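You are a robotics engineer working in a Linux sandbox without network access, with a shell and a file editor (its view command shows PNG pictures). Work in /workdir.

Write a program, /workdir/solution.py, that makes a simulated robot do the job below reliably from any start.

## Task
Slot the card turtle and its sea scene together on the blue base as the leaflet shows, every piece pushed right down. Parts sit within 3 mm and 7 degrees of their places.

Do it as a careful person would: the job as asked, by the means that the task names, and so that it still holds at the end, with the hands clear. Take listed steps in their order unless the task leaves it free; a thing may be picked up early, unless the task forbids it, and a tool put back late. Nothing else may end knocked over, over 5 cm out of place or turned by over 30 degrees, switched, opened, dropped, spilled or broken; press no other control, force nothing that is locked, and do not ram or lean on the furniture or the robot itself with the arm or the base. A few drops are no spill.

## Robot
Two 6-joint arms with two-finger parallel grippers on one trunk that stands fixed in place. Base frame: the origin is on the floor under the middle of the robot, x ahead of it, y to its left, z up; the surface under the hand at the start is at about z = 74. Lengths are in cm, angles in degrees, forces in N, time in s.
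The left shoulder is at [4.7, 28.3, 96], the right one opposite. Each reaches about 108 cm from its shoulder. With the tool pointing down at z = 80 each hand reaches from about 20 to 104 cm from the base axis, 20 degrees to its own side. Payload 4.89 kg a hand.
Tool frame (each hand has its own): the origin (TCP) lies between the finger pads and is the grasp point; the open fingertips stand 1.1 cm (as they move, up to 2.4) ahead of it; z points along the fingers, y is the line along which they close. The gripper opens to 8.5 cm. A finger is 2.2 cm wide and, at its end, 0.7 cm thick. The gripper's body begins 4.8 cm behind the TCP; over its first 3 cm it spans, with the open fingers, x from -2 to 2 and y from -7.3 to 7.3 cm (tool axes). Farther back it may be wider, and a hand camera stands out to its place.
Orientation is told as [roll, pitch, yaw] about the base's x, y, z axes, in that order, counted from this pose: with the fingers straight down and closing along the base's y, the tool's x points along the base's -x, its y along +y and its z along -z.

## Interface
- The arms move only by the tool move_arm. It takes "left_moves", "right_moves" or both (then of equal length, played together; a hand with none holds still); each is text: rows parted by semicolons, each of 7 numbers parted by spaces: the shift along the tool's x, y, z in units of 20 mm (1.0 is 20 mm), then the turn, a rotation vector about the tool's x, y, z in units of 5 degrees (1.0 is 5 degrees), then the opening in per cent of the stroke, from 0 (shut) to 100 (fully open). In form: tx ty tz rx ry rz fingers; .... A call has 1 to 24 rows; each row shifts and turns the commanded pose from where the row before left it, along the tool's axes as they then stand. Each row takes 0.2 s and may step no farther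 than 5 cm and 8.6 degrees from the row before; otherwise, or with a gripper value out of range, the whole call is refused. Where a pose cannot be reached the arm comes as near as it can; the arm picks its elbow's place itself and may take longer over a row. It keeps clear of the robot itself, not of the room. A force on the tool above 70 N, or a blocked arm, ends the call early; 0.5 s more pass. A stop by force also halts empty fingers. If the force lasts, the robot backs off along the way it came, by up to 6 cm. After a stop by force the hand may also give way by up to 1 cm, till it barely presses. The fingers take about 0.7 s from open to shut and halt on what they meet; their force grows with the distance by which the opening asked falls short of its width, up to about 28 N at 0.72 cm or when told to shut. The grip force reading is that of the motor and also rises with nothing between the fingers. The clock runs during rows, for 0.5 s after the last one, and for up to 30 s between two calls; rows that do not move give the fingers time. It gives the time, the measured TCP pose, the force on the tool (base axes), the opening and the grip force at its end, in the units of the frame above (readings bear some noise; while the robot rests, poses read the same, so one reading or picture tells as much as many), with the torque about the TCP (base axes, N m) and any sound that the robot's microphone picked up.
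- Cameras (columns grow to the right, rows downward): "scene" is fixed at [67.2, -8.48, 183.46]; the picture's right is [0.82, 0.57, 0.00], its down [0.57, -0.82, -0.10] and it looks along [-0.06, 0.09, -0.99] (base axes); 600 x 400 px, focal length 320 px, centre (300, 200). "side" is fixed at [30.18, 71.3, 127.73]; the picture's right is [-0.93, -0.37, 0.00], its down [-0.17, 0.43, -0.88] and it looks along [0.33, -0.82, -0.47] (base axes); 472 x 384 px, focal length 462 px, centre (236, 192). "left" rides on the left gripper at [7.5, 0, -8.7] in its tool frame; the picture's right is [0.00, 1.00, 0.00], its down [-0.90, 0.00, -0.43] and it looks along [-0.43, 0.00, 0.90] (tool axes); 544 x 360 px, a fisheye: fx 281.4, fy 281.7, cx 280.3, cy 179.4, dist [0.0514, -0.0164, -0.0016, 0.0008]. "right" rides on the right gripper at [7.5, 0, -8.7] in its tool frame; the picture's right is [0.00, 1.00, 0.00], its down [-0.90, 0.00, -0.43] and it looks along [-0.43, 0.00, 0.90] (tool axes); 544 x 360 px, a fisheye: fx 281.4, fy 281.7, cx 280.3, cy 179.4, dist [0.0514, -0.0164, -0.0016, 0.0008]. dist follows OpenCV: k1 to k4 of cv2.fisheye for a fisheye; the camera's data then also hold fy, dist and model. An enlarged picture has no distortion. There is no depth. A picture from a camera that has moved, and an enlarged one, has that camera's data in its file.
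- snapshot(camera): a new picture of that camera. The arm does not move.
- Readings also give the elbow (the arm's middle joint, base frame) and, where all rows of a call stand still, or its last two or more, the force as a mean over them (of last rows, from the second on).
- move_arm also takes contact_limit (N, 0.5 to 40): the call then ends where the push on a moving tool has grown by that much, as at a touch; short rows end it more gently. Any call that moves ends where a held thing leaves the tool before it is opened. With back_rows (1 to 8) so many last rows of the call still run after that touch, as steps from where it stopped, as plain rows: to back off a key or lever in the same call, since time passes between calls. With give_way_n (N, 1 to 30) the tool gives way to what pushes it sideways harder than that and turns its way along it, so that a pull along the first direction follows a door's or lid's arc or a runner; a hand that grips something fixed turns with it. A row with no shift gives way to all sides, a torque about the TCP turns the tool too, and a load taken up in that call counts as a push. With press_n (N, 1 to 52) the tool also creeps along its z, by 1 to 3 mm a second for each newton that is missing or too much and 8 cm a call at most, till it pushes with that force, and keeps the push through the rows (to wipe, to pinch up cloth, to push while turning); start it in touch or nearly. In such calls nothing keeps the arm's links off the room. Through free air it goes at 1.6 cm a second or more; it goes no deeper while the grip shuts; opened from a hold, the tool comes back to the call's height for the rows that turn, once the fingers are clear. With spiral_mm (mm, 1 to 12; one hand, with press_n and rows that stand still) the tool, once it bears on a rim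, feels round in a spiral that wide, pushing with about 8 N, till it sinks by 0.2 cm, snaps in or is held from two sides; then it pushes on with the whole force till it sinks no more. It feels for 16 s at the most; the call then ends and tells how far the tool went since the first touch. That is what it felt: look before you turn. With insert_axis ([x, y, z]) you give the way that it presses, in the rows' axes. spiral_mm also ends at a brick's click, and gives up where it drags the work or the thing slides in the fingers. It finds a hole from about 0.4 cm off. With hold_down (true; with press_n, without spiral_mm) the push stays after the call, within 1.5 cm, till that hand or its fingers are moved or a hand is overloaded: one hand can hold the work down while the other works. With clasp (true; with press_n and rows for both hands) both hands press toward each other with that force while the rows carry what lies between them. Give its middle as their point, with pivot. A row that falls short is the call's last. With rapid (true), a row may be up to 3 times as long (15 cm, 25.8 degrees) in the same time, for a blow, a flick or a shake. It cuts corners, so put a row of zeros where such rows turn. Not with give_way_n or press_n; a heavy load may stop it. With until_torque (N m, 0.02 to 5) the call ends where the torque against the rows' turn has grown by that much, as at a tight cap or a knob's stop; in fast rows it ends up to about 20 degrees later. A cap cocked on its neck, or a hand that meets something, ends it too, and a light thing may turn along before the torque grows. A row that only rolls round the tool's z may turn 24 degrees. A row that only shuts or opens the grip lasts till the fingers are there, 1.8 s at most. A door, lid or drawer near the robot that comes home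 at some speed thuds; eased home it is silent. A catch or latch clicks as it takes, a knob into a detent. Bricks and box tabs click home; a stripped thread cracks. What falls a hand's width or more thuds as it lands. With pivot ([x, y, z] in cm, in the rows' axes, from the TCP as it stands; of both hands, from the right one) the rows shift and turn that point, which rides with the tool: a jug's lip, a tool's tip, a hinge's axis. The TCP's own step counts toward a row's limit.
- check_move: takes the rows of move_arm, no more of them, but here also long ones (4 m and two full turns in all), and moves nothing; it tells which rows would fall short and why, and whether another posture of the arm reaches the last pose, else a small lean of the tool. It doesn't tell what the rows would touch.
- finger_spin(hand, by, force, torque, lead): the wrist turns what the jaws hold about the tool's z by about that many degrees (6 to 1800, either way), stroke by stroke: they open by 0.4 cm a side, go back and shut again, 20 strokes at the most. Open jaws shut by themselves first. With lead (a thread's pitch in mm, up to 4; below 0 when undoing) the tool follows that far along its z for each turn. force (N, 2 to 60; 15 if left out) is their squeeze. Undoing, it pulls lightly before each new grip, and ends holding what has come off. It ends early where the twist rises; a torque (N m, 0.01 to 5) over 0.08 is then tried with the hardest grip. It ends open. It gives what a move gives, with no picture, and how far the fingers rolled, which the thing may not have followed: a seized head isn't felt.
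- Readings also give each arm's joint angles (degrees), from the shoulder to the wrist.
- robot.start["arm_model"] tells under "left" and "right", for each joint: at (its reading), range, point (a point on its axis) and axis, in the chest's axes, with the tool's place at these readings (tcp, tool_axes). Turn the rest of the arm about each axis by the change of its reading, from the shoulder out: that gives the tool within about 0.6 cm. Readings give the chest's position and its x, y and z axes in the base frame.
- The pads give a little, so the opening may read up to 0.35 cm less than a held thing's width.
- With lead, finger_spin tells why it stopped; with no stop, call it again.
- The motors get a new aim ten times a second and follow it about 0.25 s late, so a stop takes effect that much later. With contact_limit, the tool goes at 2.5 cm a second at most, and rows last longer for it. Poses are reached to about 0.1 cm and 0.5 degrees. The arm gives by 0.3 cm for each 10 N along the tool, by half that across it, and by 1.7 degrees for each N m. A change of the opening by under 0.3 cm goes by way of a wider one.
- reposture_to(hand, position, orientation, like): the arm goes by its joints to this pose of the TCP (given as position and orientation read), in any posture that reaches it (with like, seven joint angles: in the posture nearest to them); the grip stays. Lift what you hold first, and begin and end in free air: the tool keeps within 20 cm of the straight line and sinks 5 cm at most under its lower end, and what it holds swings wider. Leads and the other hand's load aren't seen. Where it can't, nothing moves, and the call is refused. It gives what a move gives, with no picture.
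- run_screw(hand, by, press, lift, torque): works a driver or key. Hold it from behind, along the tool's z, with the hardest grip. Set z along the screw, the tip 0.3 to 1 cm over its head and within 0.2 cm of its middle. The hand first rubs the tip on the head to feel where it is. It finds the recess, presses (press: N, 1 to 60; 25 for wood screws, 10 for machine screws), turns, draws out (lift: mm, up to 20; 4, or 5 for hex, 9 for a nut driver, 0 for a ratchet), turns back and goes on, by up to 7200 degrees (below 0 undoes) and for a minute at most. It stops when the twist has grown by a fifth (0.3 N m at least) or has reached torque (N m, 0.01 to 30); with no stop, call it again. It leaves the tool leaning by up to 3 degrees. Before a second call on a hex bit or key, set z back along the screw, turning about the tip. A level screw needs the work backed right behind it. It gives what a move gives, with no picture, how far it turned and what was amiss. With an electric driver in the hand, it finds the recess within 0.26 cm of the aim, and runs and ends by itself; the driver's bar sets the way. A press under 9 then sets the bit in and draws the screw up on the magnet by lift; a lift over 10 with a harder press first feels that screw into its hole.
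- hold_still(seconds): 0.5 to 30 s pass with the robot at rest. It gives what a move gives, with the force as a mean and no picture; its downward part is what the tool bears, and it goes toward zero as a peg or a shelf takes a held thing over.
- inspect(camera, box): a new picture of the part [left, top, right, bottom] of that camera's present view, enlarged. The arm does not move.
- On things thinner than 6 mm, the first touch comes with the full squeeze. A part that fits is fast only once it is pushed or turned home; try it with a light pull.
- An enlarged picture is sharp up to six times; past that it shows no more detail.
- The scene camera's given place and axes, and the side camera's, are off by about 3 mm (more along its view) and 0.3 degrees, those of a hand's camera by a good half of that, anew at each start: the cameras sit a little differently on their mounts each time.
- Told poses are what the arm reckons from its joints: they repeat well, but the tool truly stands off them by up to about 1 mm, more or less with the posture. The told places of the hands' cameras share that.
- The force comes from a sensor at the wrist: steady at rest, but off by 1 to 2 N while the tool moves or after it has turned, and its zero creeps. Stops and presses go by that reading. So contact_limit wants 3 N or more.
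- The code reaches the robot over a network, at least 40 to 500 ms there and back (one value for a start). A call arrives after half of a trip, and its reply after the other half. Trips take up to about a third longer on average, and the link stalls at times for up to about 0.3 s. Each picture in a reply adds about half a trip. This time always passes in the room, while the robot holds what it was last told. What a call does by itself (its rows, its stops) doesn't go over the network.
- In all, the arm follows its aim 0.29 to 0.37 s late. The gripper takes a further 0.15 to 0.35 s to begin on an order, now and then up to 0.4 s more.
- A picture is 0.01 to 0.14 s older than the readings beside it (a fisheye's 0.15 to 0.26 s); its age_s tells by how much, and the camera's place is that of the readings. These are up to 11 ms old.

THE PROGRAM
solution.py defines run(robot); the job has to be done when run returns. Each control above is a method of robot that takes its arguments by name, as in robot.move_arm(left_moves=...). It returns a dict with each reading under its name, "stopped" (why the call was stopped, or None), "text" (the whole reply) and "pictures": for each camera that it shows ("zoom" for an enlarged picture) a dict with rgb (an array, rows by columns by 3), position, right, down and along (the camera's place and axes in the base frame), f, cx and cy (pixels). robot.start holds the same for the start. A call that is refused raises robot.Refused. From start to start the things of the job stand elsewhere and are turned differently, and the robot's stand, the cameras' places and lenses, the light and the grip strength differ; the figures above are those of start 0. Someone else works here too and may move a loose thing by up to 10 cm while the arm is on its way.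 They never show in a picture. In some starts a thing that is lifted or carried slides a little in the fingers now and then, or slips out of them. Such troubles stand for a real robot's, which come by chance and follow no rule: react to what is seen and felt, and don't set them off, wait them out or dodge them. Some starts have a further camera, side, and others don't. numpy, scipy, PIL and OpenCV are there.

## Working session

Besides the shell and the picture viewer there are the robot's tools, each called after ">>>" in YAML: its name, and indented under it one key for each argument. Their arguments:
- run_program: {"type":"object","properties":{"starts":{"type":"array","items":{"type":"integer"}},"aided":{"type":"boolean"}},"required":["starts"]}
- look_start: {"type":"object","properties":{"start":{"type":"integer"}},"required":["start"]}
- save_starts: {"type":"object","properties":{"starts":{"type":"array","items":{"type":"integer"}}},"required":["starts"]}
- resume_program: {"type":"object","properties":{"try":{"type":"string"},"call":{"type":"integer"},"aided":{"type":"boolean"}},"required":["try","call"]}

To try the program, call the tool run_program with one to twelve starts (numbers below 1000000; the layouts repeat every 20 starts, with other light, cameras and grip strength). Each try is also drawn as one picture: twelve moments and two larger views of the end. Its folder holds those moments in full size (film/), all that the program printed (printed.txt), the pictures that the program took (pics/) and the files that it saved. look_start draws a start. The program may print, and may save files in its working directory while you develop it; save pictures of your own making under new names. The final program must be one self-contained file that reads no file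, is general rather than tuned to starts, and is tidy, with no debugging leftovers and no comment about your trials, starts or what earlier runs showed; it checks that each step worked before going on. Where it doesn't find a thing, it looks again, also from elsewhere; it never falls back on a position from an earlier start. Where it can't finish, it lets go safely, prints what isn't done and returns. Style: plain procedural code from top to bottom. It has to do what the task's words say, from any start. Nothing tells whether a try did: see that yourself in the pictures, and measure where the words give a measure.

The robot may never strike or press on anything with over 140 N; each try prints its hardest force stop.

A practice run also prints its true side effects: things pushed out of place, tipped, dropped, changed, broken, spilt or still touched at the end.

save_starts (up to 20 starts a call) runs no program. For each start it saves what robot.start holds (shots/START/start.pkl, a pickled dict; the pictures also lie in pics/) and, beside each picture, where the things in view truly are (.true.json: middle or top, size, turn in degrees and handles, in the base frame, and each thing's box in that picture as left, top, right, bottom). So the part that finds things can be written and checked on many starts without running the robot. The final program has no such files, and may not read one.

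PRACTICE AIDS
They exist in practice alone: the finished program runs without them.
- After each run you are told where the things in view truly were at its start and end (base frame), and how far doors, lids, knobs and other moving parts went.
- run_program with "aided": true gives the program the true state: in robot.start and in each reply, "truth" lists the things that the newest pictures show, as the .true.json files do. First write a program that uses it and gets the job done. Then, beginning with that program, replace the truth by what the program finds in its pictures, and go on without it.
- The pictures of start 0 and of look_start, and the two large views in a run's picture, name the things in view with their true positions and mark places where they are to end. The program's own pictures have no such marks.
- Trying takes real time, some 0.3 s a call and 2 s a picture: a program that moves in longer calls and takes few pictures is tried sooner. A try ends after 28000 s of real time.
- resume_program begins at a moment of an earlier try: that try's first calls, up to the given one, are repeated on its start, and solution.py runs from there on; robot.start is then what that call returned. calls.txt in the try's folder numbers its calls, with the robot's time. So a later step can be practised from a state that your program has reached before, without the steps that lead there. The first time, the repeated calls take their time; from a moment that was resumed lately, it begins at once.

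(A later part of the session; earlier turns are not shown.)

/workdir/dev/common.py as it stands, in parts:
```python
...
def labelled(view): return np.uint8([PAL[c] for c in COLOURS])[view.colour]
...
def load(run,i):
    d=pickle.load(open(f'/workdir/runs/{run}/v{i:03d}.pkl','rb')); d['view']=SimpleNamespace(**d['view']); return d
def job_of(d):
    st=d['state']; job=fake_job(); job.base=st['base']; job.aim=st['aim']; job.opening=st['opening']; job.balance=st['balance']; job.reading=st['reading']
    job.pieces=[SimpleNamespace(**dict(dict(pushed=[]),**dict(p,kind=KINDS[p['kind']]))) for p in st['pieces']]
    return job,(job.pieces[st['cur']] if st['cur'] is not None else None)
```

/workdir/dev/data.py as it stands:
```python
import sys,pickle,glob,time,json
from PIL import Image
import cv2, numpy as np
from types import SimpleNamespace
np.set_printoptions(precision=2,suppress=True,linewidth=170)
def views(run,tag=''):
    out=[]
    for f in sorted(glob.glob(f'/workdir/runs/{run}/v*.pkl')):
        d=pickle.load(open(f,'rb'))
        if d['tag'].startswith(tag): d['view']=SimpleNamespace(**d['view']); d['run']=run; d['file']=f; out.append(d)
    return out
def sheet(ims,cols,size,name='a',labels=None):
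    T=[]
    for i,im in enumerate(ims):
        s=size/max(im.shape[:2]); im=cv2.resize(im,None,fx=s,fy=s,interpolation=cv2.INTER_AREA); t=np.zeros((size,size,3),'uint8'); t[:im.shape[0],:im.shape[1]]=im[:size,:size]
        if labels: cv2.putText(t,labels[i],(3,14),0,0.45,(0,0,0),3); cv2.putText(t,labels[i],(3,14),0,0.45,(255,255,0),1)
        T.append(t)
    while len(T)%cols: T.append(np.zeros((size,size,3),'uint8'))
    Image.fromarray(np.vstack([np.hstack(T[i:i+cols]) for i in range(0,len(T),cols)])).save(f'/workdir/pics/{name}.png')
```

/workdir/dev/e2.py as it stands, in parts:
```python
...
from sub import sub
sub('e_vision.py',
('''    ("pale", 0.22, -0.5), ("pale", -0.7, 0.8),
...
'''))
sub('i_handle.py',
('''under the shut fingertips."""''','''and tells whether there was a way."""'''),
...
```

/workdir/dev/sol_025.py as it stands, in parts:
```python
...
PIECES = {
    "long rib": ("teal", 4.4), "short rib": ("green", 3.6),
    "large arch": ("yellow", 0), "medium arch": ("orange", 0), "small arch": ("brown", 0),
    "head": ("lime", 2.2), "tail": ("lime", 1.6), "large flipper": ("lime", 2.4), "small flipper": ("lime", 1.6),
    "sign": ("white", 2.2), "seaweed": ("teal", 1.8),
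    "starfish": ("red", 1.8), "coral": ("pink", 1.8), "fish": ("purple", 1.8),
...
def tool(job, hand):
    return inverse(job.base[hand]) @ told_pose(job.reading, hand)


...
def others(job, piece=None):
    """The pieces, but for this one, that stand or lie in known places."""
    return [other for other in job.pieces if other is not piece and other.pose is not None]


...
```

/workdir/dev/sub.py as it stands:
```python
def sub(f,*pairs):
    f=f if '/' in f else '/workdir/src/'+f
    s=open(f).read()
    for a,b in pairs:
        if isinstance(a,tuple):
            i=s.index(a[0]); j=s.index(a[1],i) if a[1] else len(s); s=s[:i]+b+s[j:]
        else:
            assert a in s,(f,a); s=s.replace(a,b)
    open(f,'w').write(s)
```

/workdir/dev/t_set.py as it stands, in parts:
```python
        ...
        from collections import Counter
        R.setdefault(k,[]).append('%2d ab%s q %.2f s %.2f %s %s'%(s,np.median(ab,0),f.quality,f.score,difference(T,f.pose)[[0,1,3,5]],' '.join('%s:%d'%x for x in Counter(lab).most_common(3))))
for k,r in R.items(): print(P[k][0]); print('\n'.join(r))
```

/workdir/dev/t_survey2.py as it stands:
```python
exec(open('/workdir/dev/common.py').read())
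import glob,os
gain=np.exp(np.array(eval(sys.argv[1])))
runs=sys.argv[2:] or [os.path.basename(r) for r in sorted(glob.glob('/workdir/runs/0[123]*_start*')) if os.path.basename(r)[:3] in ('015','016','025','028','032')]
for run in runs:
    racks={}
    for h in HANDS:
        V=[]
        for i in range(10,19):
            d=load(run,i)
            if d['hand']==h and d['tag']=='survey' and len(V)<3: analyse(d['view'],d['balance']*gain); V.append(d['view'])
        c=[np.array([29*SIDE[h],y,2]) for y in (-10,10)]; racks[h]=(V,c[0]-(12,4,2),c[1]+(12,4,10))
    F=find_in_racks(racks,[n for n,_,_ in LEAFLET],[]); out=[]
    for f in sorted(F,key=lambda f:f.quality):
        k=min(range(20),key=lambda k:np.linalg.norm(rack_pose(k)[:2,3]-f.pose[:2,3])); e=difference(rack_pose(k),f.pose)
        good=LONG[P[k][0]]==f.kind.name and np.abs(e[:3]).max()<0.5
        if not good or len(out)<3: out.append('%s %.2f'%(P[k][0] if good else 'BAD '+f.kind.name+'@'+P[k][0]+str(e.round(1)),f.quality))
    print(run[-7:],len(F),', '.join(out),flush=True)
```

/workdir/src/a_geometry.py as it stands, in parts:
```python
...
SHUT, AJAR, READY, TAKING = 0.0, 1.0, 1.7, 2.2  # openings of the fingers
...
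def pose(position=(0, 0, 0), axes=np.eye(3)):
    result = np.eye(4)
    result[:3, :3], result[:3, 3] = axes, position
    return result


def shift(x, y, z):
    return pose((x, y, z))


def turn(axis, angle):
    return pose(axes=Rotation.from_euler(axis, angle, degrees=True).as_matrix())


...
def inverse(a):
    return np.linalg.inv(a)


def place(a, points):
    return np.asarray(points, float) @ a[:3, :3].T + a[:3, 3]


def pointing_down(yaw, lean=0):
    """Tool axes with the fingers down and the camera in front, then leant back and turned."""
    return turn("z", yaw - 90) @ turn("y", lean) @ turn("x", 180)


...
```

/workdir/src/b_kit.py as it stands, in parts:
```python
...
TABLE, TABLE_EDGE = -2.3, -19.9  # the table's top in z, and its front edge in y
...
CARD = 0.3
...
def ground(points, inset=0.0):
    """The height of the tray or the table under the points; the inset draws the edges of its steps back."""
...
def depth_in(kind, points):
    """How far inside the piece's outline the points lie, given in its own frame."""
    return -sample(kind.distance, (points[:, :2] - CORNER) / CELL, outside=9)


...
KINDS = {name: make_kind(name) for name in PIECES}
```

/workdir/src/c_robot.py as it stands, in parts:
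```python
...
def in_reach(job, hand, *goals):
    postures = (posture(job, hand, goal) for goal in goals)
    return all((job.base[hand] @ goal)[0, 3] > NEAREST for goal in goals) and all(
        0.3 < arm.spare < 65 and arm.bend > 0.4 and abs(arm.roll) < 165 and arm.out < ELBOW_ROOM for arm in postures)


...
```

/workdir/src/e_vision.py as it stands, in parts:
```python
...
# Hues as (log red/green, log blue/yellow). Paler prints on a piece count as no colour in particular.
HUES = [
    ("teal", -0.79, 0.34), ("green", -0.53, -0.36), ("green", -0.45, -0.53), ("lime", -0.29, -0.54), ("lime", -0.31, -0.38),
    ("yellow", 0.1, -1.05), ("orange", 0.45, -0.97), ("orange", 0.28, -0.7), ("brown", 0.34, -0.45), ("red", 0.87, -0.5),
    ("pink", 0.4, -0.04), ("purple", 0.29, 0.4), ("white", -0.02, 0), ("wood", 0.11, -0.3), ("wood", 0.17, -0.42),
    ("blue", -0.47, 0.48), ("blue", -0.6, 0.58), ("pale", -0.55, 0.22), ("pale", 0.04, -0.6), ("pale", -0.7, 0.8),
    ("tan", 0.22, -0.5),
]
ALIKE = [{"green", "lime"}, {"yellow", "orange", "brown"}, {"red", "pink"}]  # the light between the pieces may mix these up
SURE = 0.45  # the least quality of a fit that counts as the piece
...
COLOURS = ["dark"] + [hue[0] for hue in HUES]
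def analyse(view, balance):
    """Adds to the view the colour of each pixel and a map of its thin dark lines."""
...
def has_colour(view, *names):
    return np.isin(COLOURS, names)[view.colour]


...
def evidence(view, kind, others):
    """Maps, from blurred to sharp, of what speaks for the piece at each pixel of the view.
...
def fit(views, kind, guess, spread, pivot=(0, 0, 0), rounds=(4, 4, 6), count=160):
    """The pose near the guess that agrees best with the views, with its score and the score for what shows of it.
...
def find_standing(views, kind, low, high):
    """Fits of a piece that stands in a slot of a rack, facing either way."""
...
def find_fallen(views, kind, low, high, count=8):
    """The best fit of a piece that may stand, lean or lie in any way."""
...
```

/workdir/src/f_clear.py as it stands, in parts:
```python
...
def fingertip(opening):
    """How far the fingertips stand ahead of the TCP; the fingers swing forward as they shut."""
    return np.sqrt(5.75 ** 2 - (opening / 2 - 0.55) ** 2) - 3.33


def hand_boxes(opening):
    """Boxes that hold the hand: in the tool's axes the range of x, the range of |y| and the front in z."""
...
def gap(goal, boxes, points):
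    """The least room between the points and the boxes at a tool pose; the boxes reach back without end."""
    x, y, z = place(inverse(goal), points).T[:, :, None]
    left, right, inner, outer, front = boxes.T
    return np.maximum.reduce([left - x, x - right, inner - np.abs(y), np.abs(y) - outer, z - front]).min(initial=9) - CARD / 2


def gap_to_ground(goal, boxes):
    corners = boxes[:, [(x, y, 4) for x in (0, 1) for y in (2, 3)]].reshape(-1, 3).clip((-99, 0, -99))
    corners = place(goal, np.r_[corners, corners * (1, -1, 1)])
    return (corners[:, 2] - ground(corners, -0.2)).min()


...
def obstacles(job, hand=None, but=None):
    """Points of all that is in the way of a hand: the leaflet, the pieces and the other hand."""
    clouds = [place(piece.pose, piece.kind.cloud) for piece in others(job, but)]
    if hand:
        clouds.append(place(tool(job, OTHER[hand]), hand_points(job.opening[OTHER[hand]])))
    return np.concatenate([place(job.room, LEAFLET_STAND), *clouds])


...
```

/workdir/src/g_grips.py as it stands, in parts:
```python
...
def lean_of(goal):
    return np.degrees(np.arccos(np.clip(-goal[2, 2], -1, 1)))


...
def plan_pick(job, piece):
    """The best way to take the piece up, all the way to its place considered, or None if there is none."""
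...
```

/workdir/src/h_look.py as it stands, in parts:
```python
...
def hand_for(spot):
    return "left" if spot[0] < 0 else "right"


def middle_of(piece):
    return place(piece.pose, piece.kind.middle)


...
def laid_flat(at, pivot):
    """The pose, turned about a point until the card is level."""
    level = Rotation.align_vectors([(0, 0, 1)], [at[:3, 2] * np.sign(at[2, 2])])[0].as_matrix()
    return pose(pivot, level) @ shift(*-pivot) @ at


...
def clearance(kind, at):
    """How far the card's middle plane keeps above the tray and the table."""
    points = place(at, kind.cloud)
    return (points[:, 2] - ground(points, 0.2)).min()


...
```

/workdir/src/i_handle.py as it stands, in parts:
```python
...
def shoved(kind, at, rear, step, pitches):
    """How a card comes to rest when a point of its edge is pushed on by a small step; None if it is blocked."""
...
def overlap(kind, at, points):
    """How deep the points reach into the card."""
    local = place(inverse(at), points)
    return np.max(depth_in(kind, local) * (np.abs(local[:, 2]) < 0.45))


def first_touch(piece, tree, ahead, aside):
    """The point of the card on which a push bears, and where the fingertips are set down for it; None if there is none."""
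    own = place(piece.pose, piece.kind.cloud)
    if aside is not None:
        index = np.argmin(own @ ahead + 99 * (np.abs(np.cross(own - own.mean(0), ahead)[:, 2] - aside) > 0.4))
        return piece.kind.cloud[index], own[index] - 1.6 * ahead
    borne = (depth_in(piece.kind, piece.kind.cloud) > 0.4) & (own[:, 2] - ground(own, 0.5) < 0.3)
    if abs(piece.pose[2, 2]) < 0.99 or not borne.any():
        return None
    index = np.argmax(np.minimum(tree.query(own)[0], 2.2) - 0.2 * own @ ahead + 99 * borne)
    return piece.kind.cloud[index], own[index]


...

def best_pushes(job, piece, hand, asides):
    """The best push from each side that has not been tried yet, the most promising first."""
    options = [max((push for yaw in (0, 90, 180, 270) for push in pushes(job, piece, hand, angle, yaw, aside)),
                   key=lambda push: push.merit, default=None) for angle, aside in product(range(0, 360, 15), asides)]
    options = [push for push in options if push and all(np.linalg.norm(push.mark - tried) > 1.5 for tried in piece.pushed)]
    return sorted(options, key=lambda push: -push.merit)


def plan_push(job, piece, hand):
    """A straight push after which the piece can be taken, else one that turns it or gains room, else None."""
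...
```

```bash
cd /workdir && cat > /tmp/e.py <<'EOF'
exec(open('/workdir/dev/sub.py').read())
sub('i_handle.py',
(('def first_touch(','def best_pushes('),'''def edge_touch(piece, ahead, aside, axes):
    """For a push on the card's edge, so far aside of its middle: the tool's pose, the card's point and the card's pose."""
    own, boxes = place(piece.pose, piece.kind.cloud), hand_boxes(SHUT)
    rear = np.argmin(own @ ahead + 99 * (np.abs(np.cross(own - own.mean(0), ahead)[:, 2] - aside) > 0.4))
    start = shift(*own[rear] - 1.6 * ahead) @ axes
    rise = 0.1 - gap_to_ground(start, boxes)
    start = shift(0, 0, rise) @ start
    return (start, piece.kind.cloud[rear], piece.pose) if rise < fingertip(SHUT) and gap(start, boxes, own) > 0.1 else None


def face_touch(piece, ahead, tree, axes):
    """The same for pressing the card flat on the highest ground under it, to drag it along."""
    kind, own = piece.kind, place(piece.pose, piece.kind.cloud)
    top, room = ground(own).max(), tree.query(own)[0]
    borne = (depth_in(kind, kind.cloud) > 0.4) & (ground(own, 0.5) == top)
    if not borne.any() or abs(piece.pose[2, 2]) < (0.99 if room.min() < 0.5 else 0.85) or own[:, 2].min() > top + 0.4:
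        return None
    index = np.argmax(np.minimum(room, 2.2) - 0.2 * own @ ahead + 99 * borne)
    at = shift(0, 0, top + CARD / 2 - own[index, 2]) @ laid_flat(piece.pose, own[index])
    return shift(*own[index, :2], top + CARD + fingertip(SHUT)) @ axes, kind.cloud[index], at


def pushes(job, piece, hand, angle, yaw, aside):
    """Pushes of growing length with the shut fingers, while there is room; on the card's face if aside is None."""
    kind, ahead, axes, dragging = piece.kind, turn("z", angle)[:3, 0], pointing_down(angle + yaw), aside is None
    points, boxes = obstacles(job, but=piece), hand_boxes(SHUT)
    tree = cKDTree(points)
    touch = face_touch(piece, ahead, tree, axes) if dragging else edge_touch(piece, ahead, aside, axes)
    if touch is None or not in_reach(job, hand, touch[0], shift(*7 * ahead) @ touch[0]):
        return
    start, point, at = touch
    crowded, resting = np.mean(tree.query(place(at, kind.cloud))[0] < 0.5), overlap(kind, at, points) > 0.3
    mark = np.r_[middle_of(piece)[:2], 3 * ahead[:2], 9 if dragging else 1.2 * aside]
    for length in np.arange(-0.6, 6.1, 0.3):
        end = shift(*ahead * (length + 0.6)) @ start
        if length > 0.1:
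            # A card rides up or down a step of the tray, but keeps its lean against another piece.
            at = shoved(kind, at, point, 0.3 * ahead, (0,) if crowded or dragging else range(-5, 6))
        if at is None or gap(end, boxes, points) < 0.2 or gap_to_ground(end, boxes) < 0.05:
            return
        if dragging and ground(end[:3, 3], 0.3) < ground(start[:3, 3]):
            return
        cloud = place(at, kind.cloud)
        room = tree.query(cloud)[0]
        if np.mean(room < 0.5) > crowded + 0.02 or not resting and overlap(kind, at, points) > 0.35:
            return
        if place(inverse(job.room), cloud.mean(0))[1] < TABLE_EDGE + 2.3:
            return
        # A card that is dragged must lie firmly when it is let go.
        if length > 0.8 and not (dragging and ground(cloud.mean(0), 1.0) < ground(start[:3, 3])):
            merit = min(room.min(), 4) + 3 * cloud[:, 2].mean() + ground(cloud).mean() + (1 if aside else -0.1) * length
            yield SimpleNamespace(merit=merit - 0.5 * dragging, start=start, end=end, result=at, dragging=dragging, mark=mark)


'''))
EOF
python /tmp/e.py; cat > dev/t_slide.py <<'EOF'
exec(open('/workdir/dev/common.py').read())
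def mk(p,mid,u,n):
    T=pose((0,0,0),Rotation.from_matrix(np.c_[u,np.cross(n,u),n]).as_matrix()); T=shift(*mid)@T@shift(*-p.kind.middle)
    return shift(0,0,CARD/2*abs(T[2,2])-clearance(p.kind,T))@T
for run_,i,mid,u,n in (('032_start61',55,(-8.8,0.05,0.15),(0,1,0),(0,0,1)),('032_start61',55,(-12.08,0.3,0.15),(0.04,-1,0),(0,0,-1)),('032_start61',55,(-14.36,-4.34,-0.25),(-.3,-.95,-.12),(.41,-.01,-.91)),('016_start21',65,(-32.1,-14.52,-0.64),(1,-.03,-.02),(0,.57,-.82)),('016_start21',65,(-32.2,-15.88,-1.05),(-1,.01,0),(0,-.42,.91)),('016_start21',65,(-32.19,-16.08,-1.57),(-1,.01,0),(0,-.23,.97)),('016_start28',83,(22.72,-8.79,0.09),(-.98,-.21,0),(0,0,1))):
  job,p=job_of(load(run_,i)); p.pose=mk(p,mid,u,n); p.failed=[]; p.pushed=[]; print('--',p.kind.name,middle_of(p))
  for it in range(7):
    t=time.time(); r=plan_pick(job,p)
    if r: print('pick',(round(r.cost,1),round(r.grip.width,1),round(r.grip.depth,2),round(lean_of(r.goal)))); break
    s=plan_push(job,p,hand_for(middle_of(p)))
    if not s: print('no push'); break
    p.pose=shift(*-0.25*s.dragging*(s.end-s.start)[:3,3])@s.result; p.pushed.append(s.mark); print('%.2f'%s.merit,s.dragging,s.start[:3,3],s.end[:3,3],middle_of(p),p.pose[:3,2],'%.0fs'%(time.time()-t))
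EOF
python dev/t_slide.py; tail -n +21 /tmp/survey0.txt
```

```text
-- small arch [-8.8   0.05  0.15]
1.31 True [-8.7  -3.55  2.69] [-13.05  -2.39   2.69] [-11.48   0.77   0.15] [0. 0. 1.] 3s
3.05 False [-9.12 -4.96  2.49] [-10.82   1.41   2.49] [-13.03   6.56   0.15] [0. 0. 1.] 5s
pick (np.float64(4.7), np.float64(5.2), np.float64(0.15), 0)
-- small arch [-12.08   0.3    0.15]
2.94 False [-9.59  6.12  2.49] [-11.29  -0.25   2.49] [-13.63  -5.5    0.15] [ 0.  0. -1.] 7s
pick (np.float64(4.6), np.float64(5.2), np.float64(0.15), 0)
-- small arch [-14.36  -4.34  -0.11]
2.78 True [-12.51  -1.22   2.69] [-10.96  -7.02   2.69] [-13.52  -8.1    0.15] [ 0. -0. -1.] 6s
pick (np.float64(4.6), np.float64(5.2), np.float64(0.15), 0)
-- small arch [-32.1  -14.52  -0.63]
3.33 False [-31.89 -18.34   0.19] [-31.89 -16.24   0.19] [-32.1  -13.46  -0.07] [ 0.    0.75 -0.66] 3s
pick (np.float64(6.0), 0.3, 2.4, 34)
-- small arch [-32.2  -15.88  -1.03]
3.01 False [-32.53 -19.92   0.19] [-32.53 -16.32   0.19] [-32.2  -13.52  -0.15] [-0.   -0.74  0.67] 3s
pick (np.float64(6.1), 0.3, 1.9, 35)
-- small arch [-32.19 -16.08  -1.53]
-2.42 False [-26.42 -15.39   0.99] [-27.92 -15.39   0.99] [-33.09 -16.09  -1.62] [-0.   -0.2   0.98] 2s
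no push
-- small arch [22.72 -8.79  0.15]
1.39 False [16.67 -8.05  2.49] [23.27 -8.05  2.49] [28.72 -8.79  0.15] [0. 0. 1.] 3s
pick (np.float64(4.5), np.float64(5.2), np.float64(0.15), 0)
start32 20 long 0.84, small 1.05, short 1.12
start33 20 long 0.99, small 1.15, coral 1.18
start34 20 long 0.90, small 1.13, coral 1.16
start35 20 small 1.06, long 1.12, coral 1.15
```

```bash
cd /workdir && pkill -f t_survey2; tail -n +25 /tmp/survey0.txt; (for g in '[0,0,0]' '[.06,0,-.08]' '[-.06,0,.08]' '[-.35,-.35,-.35]' '[.3,.3,.3]'; do echo $g $(python dev/t_survey2.py "$g" 032_start57); done > /tmp/s1.txt &  for g in '[.06,0,.08]' '[-.06,0,-.08]' '[0,0,-.12]' '[0,0,.12]'; do echo $g $(python dev/t_survey2.py "$g" 032_start57); done > /tmp/s2.txt; wait); cat /tmp/s1.txt /tmp/s2.txt
```

```text
[0,0,0] start57 20 long 1.05, coral 1.07, small 1.15
[.06,0,-.08] start57 19 small 0.58, weed 0.84, long 0.88
[-.06,0,.08] start57 20 small 0.74, small 0.97, coral 1.10
[-.35,-.35,-.35] start57 20 long 0.98, small 1.12, sign 1.16
[.3,.3,.3] start57 20 coral 1.07, long 1.08, small 1.14
[.06,0,.08] start57 20 long 0.94, short 1.05, short 1.09
[-.06,0,-.08] start57 19 small 0.77, sign 0.97, coral 1.08
[0,0,-.12] start57 18 small 0.91, long 0.99, coral 1.08
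[0,0,.12] start57 20 long 1.10, coral 1.12, small 1.16
```

```bash
cd /workdir && ls runs | tail -4 && grep -n "def face_touch\|def edge_touch\|def overlap" src/*.py && cat > /tmp/v.py <<'EOF'
exec(open('/workdir/dev/common.py').read())
ims=[]
for g in ([0,0,0],[.06,0,-.08],[0,0,-.12]):
  row=[]
  for i in (15,17):
    d=load('032_start57',i); v=d['view']; analyse(v,d['balance']*np.exp(g)); row.append(cv2.resize(labelled(v),(440,440),interpolation=0))
  ims.append(np.vstack(row))
ims.append(np.vstack([cv2.resize(load('032_start57',i)['view'].rgb,(440,440)) for i in (15,17)]))
cv2.imwrite('/tmp/a.png',np.hstack(ims)[...,::-1])
EOF
python /tmp/v.py
```

```text
032_start62
034_start61
035_start61
036_start61
src/i_handle.py:186:def overlap(kind, at, points):
src/i_handle.py:192:def edge_touch(piece, ahead, aside, axes):
src/i_handle.py:202:def face_touch(piece, ahead, tree, axes):
```

View /tmp/a.png

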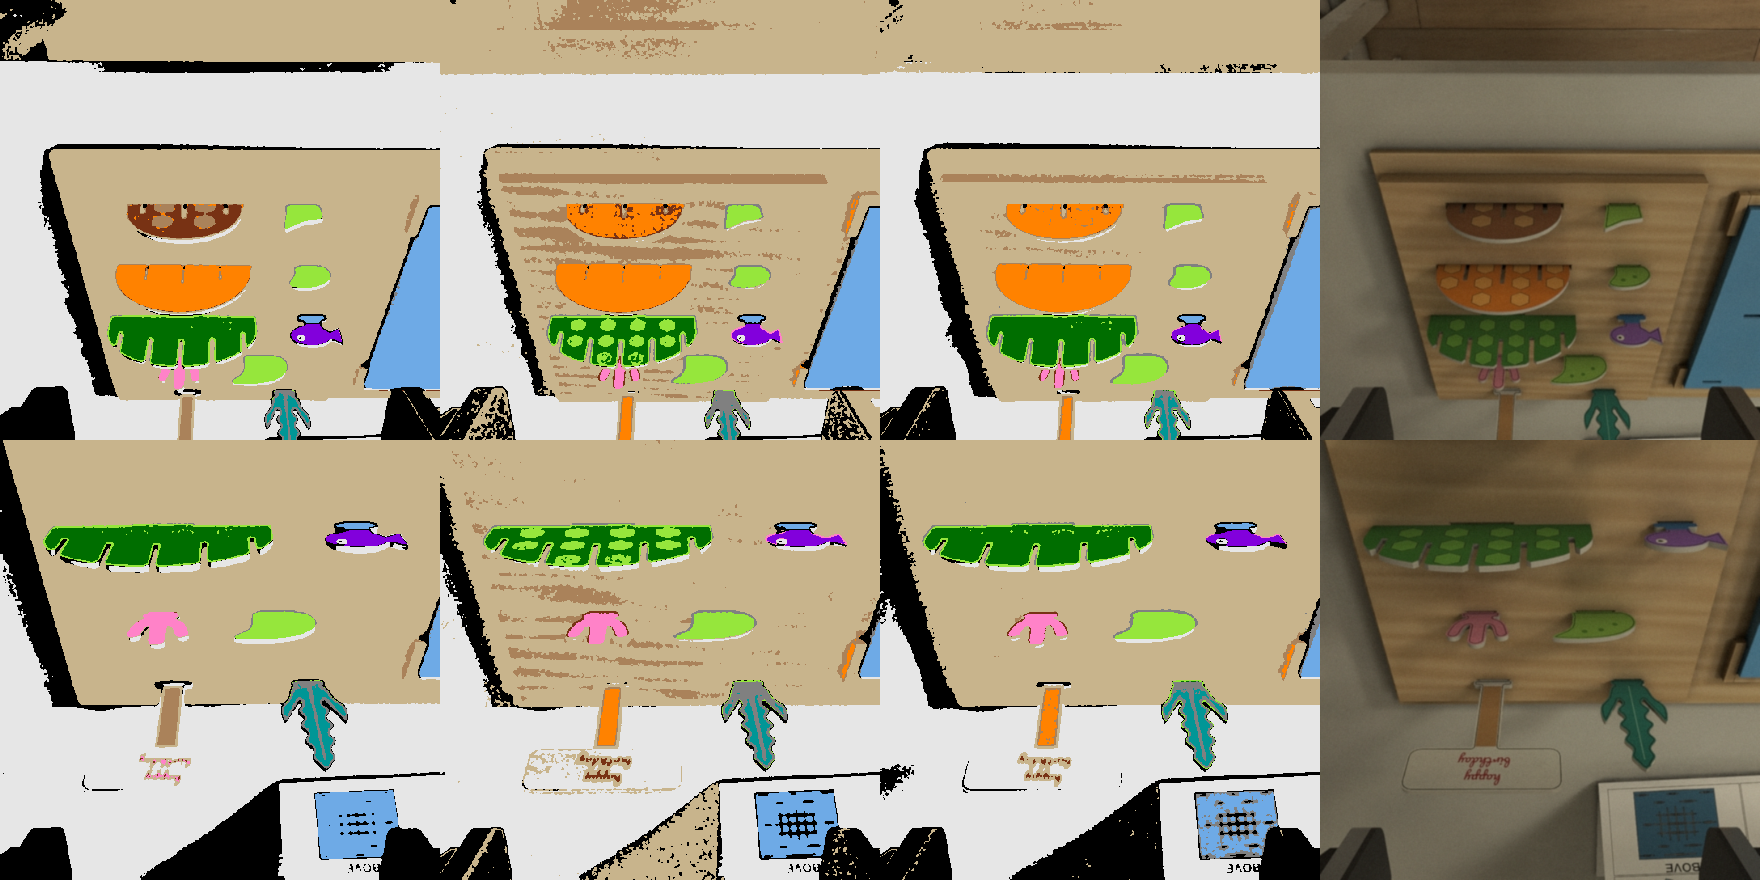

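```bash
cd /workdir && cat > /tmp/e.py <<'EOF'
exec(open('/workdir/dev/sub.py').read())
sub('e_vision.py',
(('HUES = [','ALIKE ='),'''HUES = [
    ("teal", -0.79, 0.34), ("green", -0.53, -0.36), ("green", -0.45, -0.53), ("lime", -0.29, -0.54), ("lime", -0.31, -0.38),
    ("yellow", 0.1, -1.05), ("orange", 0.45, -0.97), ("orange", 0.28, -0.7), ("brown", 0.34, -0.45), ("brown", 0.36, -0.55),
    ("red", 0.87, -0.5), ("pink", 0.4, -0.04), ("purple", 0.29, 0.4), ("white", -0.02, 0), ("wood", 0.11, -0.3),
    ("wood", 0.17, -0.42), ("tan", 0.22, -0.5), ("blue", -0.47, 0.48), ("blue", -0.6, 0.58),
    ("pale", -0.55, 0.22), ("pale", 0.04, -0.6), ("pale", -0.7, 0.8),
]
'''))
EOF
python /tmp/e.py; cat > dev/t_hues.py <<'EOF'
exec(open('/workdir/dev/common.py').read())
import glob,os
from multiprocessing import Pool
np.set_printoptions(precision=2,suppress=True,linewidth=200)
NEW=list(HUES); ns={}; s=open('/workdir/dev/sol_025.py').read(); exec(s[s.index('HUES = ['):s.index('ALIKE =')],ns); OLD=ns['HUES']
def one(run):
    global HUES,COLOURS
    out=[]
    for f in sorted(glob.glob(f'/workdir/runs/{run}/v*.pkl'))[18:150]:
        d=load(run,int(f[-7:-4])); tag=d['tag']
        if tag not in ('build','build insert observe','build find_in_slot'): continue
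        job,p=job_of(d)
        if tag=='build': T=p.place; tag='seated'
        elif 'observe' in tag: T=tool(job,p.hand)@inverse(p.grip.pose); tag='observe'
        else: T=p.pose; tag='slot'
        q=[]
        for H in (OLD,NEW):
            HUES=H; COLOURS=['dark']+[h[0] for h in H]; analyse(d['view'],d['balance'])
            q.append(fit([evidence(d['view'],p.kind,others(job,p))],p.kind,T,(.2,.3,0,1,0,2),rounds=(0,2,2),count=64).quality)
        out.append((p.kind.name,tag,*q))
    return out
R=sum(Pool(2).map(one,['032_start%d'%s for s in (49,52,53,54,55,56,58,60)]),[])
for name in PIECES:
    print('%-14s'%name,*['%s old %s new %s |'%(tag,*(np.percentile([r[k] for r in R if r[:2]==(name,tag)],[0,50]) for k in (2,3))) for tag in ('slot','observe','seated')])
EOF
time python dev/t_hues.py; for g in '[.06,0,-.08]' '[0,0,-.12]'; do echo $g $(python dev/t_survey2.py "$g" 032_start57) & done; wait
```

```text
long rib       slot old [1.16 1.44] new [1.25 1.51] | observe old [1.29 1.38] new [1.29 1.39] | seated old [1.66 1.74] new [1.67 1.75] |
short rib      slot old [1.01 1.53] new [1.43 1.66] | observe old [0.81 1.29] new [0.83 1.32] | seated old [1.3  1.64] new [1.34 1.67] |
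large arch     slot old [1.87 2.04] new [1.87 2.04] | observe old [1.7  1.89] new [1.7  1.89] | seated old [1.39 1.68] new [1.39 1.68] |
medium arch    slot old [1.84 2.01] new [1.84 2.01] | observe old [1.26 1.88] new [1.18 1.88] | seated old [1.24 1.36] new [1.24 1.34] |
small arch     slot old [1.81 1.99] new [1.81 2.  ] | observe old [0.44 1.78] new [0.44 1.79] | seated old [1.23 1.44] new [1.18 1.41] |
head           slot old [2.01 2.13] new [2.01 2.13] | observe old [1.52 1.9 ] new [1.53 1.91] | seated old [2.11 2.21] new [2.12 2.21] |
tail           slot old [2.12 2.31] new [2.12 2.31] | observe old [1.39 1.6 ] new [1.39 1.59] | seated old [2.44 2.52] new [2.46 2.52] |
large flipper  slot old [2.12 2.35] new [2.12 2.36] | observe old [1.09 1.58] new [1.08 1.58] | seated old [2.01 2.34] new [2.03 2.35] |
small flipper  slot old [2.17 2.31] new [2.17 2.31] | observe old [0.71 1.81] new [0.76 1.81] | seated old [0.   2.38] new [0.   2.37] |
sign           slot old [2.02 2.12] new [2.02 2.12] | observe old [1.83 1.91] new [1.83 1.91] | seated old [2.05 2.23] new [2.05 2.23] |
seaweed        slot old [1.34 1.53] new [1.45 1.61] | observe old [1.54 1.8 ] new [1.6  1.79] | seated old [1.7  1.77] new [1.75 1.82] |
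starfish       slot old [1.97 2.06] new [1.97 2.06] | observe old [1.15 1.36] new [1.15 1.36] | seated old [2.1  2.17] new [2.1  2.17] |
coral          slot old [2.02 2.08] new [2.02 2.08] | observe old [0.6  1.04] new [0.6  1.04] | seated old [2.03 2.06] new [2.03 2.06] |
fish           slot old [2.19 2.25] new [2.19 2.25] | observe old [0.95 1.14] new [0.95 1.14] | seated old [2.1  2.18] new [2.1  2.18] |
[.06,0,-.08] start57 19 weed 0.84, long 0.88, weed 1.00
[0,0,-.12] start57 19 small 0.90, long 0.99, coral 1.08
real	0m56.224s
user	1m43.627s
sys	0m5.828s
```

```bash
cd /workdir && cat > /tmp/v.py <<'EOF'
exec(open('/workdir/dev/common.py').read())
np.set_printoptions(precision=2,suppress=True,linewidth=200)
old=analyse
def new(view,balance):
    old(view,balance)
    level=np.log(cv2.GaussianBlur(np.float32(view.rgb),(0,0),0.9)*np.float32(balance)+8)
    a,b=level[...,0]-level[...,1],level[...,2]-level[...,:2].mean(-1)
    view.colour[has_colour(view,'wood','brown')&(a>0.17)&(a+b>-0.03)&(level.mean(-1)>4.65)]=COLOURS.index('pink')
ims=[]
for run,idx,g in (('032_start57',(15,16,17),(0,0,0)),('032_start57',(15,16,17),(.06,0,-.08)),('032_start57',(15,16,17),(0,0,-.12)),('028_start50',(96,97,98),(0,0,0)),('028_start50',(104,105,106),(0,0,0)),('032_start53',(157,158,159),(0,0,0)),('032_start60',(63,64,65),(0,0,0))):
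    D=[load(run,i) for i in idx]; job,p=job_of(D[-1]); res=[]; col=[]
    for an in (old,new):
        for d in D: an(d['view'],d['balance']*np.exp(g))
        V=[evidence(d['view'],KINDS['sign'],others(job,p) if p else []) for d in D]
        if p: c=np.r_[p.last,1]; f=find_fallen(V,KINDS['sign'],np.r_[c[:2]-16,TABLE],np.r_[c[0]+16,min(20,c[1]+16),11])
        else: f=find_standing(V,KINDS['sign'],(17,-14,0),(41,14,12))[0]
        res.append('q %.2f s %.2f %s'%(f.quality,f.score,middle_of(f))); col.append(cv2.resize(labelled(D[1 if not p else 0]['view']),(400,400),interpolation=0))
    print(run,idx,g,res); ims.append(np.vstack(col))
cv2.imwrite('/tmp/a.png',np.hstack(ims[1:2]+ims[3:6])[...,::-1])
EOF
python /tmp/v.py
```

```text
032_start57 (15, 16, 17) (0, 0, 0) ['q 1.31 s 0.80 [32.96 11.7   5.12]', 'q 1.64 s 1.01 [32.96 11.72  5.12]']
032_start57 (15, 16, 17) (0.06, 0, -0.08) ['q 0.08 s 0.04 [32.32 -2.46  5.12]', 'q 1.24 s 0.76 [32.93 11.72  5.12]']
032_start57 (15, 16, 17) (0, 0, -0.12) ['q 0.12 s 0.07 [32.61  8.18  5.12]', 'q 0.93 s 0.57 [32.96 11.71  5.12]']
028_start50 (96, 97, 98) (0, 0, 0) ['q 0.79 s 0.28 [32.74 11.52  5.01]', 'q 0.99 s 0.35 [32.74 11.51  5.06]']
028_start50 (104, 105, 106) (0, 0, 0) ['q 0.72 s 0.11 [ 3.84 10.93  7.7 ]', 'q 0.61 s 0.11 [11.36  7.86  5.58]']
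032_start53 (157, 158, 159) (0, 0, 0) ['q 1.66 s 1.23 [ 3.14 14.65 -0.64]', 'q 1.74 s 1.29 [ 3.14 14.66 -0.64]']
032_start60 (63, 64, 65) (0, 0, 0) ['q 1.11 s 0.66 [16.9  13.23  0.08]', 'q 1.24 s 0.74 [16.91 13.23  0.18]']
```

```bash
cd /workdir; ls; ls src dev; wc -l src/*; cat dev/build.sh; grep -n "def analyse" -A60 src/e_vision.py
```

```text
dev
pics
runs
shots
solution.py
src
src_bak_014
start0
dev:
avg.pkl
ba.py
build.sh
common.py
data.py
e1.py
e2.py
e3.py
e4.py
e5.py
e6.py
lib0.py
log.py
odd.sh
resume.py
sol_025.py
strokes.pkl
sub.py
t_anchor.py
t_arm.py
t_avg.py
t_cal.py
t_col.py
t_edge.py
t_fit.py
t_flat.py
t_hand.py
t_hues.py
t_hunt.py
t_low.py
t_plan.py
t_reach.py
t_recal.py
t_set.py
t_shift.py
t_slide.py
t_survey.py
t_survey2.py
t_table.py
t_tray.py
tilts.py
trace.py
trace2.py
v1.py
v2.py
v3.py
v4.py
v5.py
viz.py

src:
a_geometry.py
b_kit.py
c_robot.py
d_base.py
e_vision.py
f_clear.py
g_grips.py
h_look.py
i_handle.py
j_run.py
   74 src/a_geometry.py
  195 src/b_kit.py
  143 src/c_robot.py
  111 src/d_base.py
  206 src/e_vision.py
  112 src/f_clear.py
  174 src/g_grips.py
  208 src/h_look.py
  298 src/i_handle.py
  139 src/j_run.py
 1660 total
#!/bin/bash
# usage: build.sh final | build.sh dev 'DROP expr' VERBOSE SEED
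cd /workdir; cat src/*.py > solution.py
if [ "$1" = dev ]; then cat dev/log.py >> solution.py; echo "DROP = lambda p: ${2:-0}; VERBOSE = ${3:-0}; SEED = ${4:-0}" >> solution.py; fi
python -c "import ast;ast.parse(open('/workdir/solution.py').read())" && python -m pyflakes solution.py 2>/dev/null | head
21:def analyse(view, balance):
22-    """Adds to the view the colour of each pixel and a map of its thin dark lines."""
23-    level = np.log(cv2.GaussianBlur(np.float32(view.rgb), (0, 0), 0.9) * np.float32(balance) + 8)
24-    a, b = level[..., 0] - level[..., 1], level[..., 2] - level[..., :2].mean(-1)
25-    view.colour = 1 + np.argmin([(a - x) ** 2 + 0.5 * (b - y) ** 2 for _, x, y in HUES], 0)
26-    view.colour[(level.max(-1) < 3.7) | (has_colour(view, "white") & (level.mean(-1) < 4.75))] = 0
27-    # The light from the base makes the brown card look like wood, but there is no wood in front of the base.
28-    on_base = covered_by(view, along_line(np.array(rectangle(-13, 13, -11, 11) + [(-13, -11)]), 2))
29-    view.colour[on_base & has_colour(view, "wood")] = COLOURS.index("brown")
30-    grey = np.log(cv2.GaussianBlur(np.float32(view.rgb).max(-1), (0, 0), 0.7) + 8)
31-    darker = cv2.morphologyEx(grey, cv2.MORPH_BLACKHAT, cv2.getStructuringElement(cv2.MORPH_ELLIPSE, (7, 7)))
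32-    view.lines = np.maximum(darker - 0.03, 0)
33-
34-
35-def likeness(kind, other):
36-    """How far the other kind's paint may pass for this kind's, from 0 to 1."""
37-    colours, others_colours = set(kind.paints[0].colours), set(other.paints[0].colours)
38-    return 1.0 if colours & others_colours else 0.65 * any(group & colours and group & others_colours for group in ALIKE)
39-
40-
41-def has_colour(view, *names):
42-    return np.isin(COLOURS, names)[view.colour]
43-
44-
45-def covered_by(view, *outlines):
46-    """The pixels inside the outlines, with a little to spare."""
47-    mask = np.zeros(view.rgb.shape[:2], np.uint8)
48-    for outline in outlines:
49-        corners = [np.int32(np.clip(project(view, outline), -9000, 9000))]
50-        cv2.fillPoly(mask, corners, 1)
51-        cv2.polylines(mask, corners, True, 1, 7)
52-    return mask > 0
53-
54-
55-def distances(view, piece):
56-    """For each pixel how far ahead of the camera the piece is; far away where it is not."""
57-    local, lens, result = inverse(view.pose) @ piece.pose, view.lens, np.full(view.rgb.shape[:2], FAR, np.float32)
58-    rows, columns = np.nonzero(covered_by(view, *(place(piece.pose, piece.kind.outline + (0, 0, z)) for z in (-CARD / 2, CARD / 2))))
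59-    rays = np.c_[columns - lens["cx"], rows - lens["cy"], np.full(len(rows), lens["f"])] / lens["f"]
60-    depths = place(local, piece.kind.outline)[:, 2].clip(1)
61-    result[rows, columns] = 1 / np.clip(rays @ local[:3, 2] / (local[:3, 3] @ local[:3, 2]), 1 / depths.max(), 1 / depths.min())
62-    return result
63-
64-
65-def evidence(view, kind, others):
66-    """Maps, from blurred to sharp, of what speaks for the piece at each pixel of the view.
67-
68-    The layers are: how far one can see there, past the fingers and the other known pieces; its printed
69-    lines; and each of its paints (+1) against the background (-1).
70-    """
71-    sight = np.float32(FAR * ~ndimage.binary_opening(has_colour(view, "dark"), iterations=3))
72-    near = cv2.dilate(np.uint8(has_colour(view, kind.colour)), np.ones((9, 9))) > 0
73-    lines = near * np.minimum(view.lines / max(0.08, np.percentile(view.lines[near], 97) if near.any() else 0), 1.2)
74-    background, doubt = has_colour(view, "wood", "blue", "white"), np.zeros_like(sight)
75-    for piece in others:
76-        ahead, alike = distances(view, piece), likeness(kind, piece.kind)
77-        sight, doubt = np.minimum(sight, ahead), np.maximum(doubt, alike * (ahead < FAR))
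78-        if alike < 1:
79-            background |= (ahead < FAR) & has_colour(view, piece.kind.colour)
80-    layers = [lines / (1 + doubt)]
81-    for paint in kind.paints:
```

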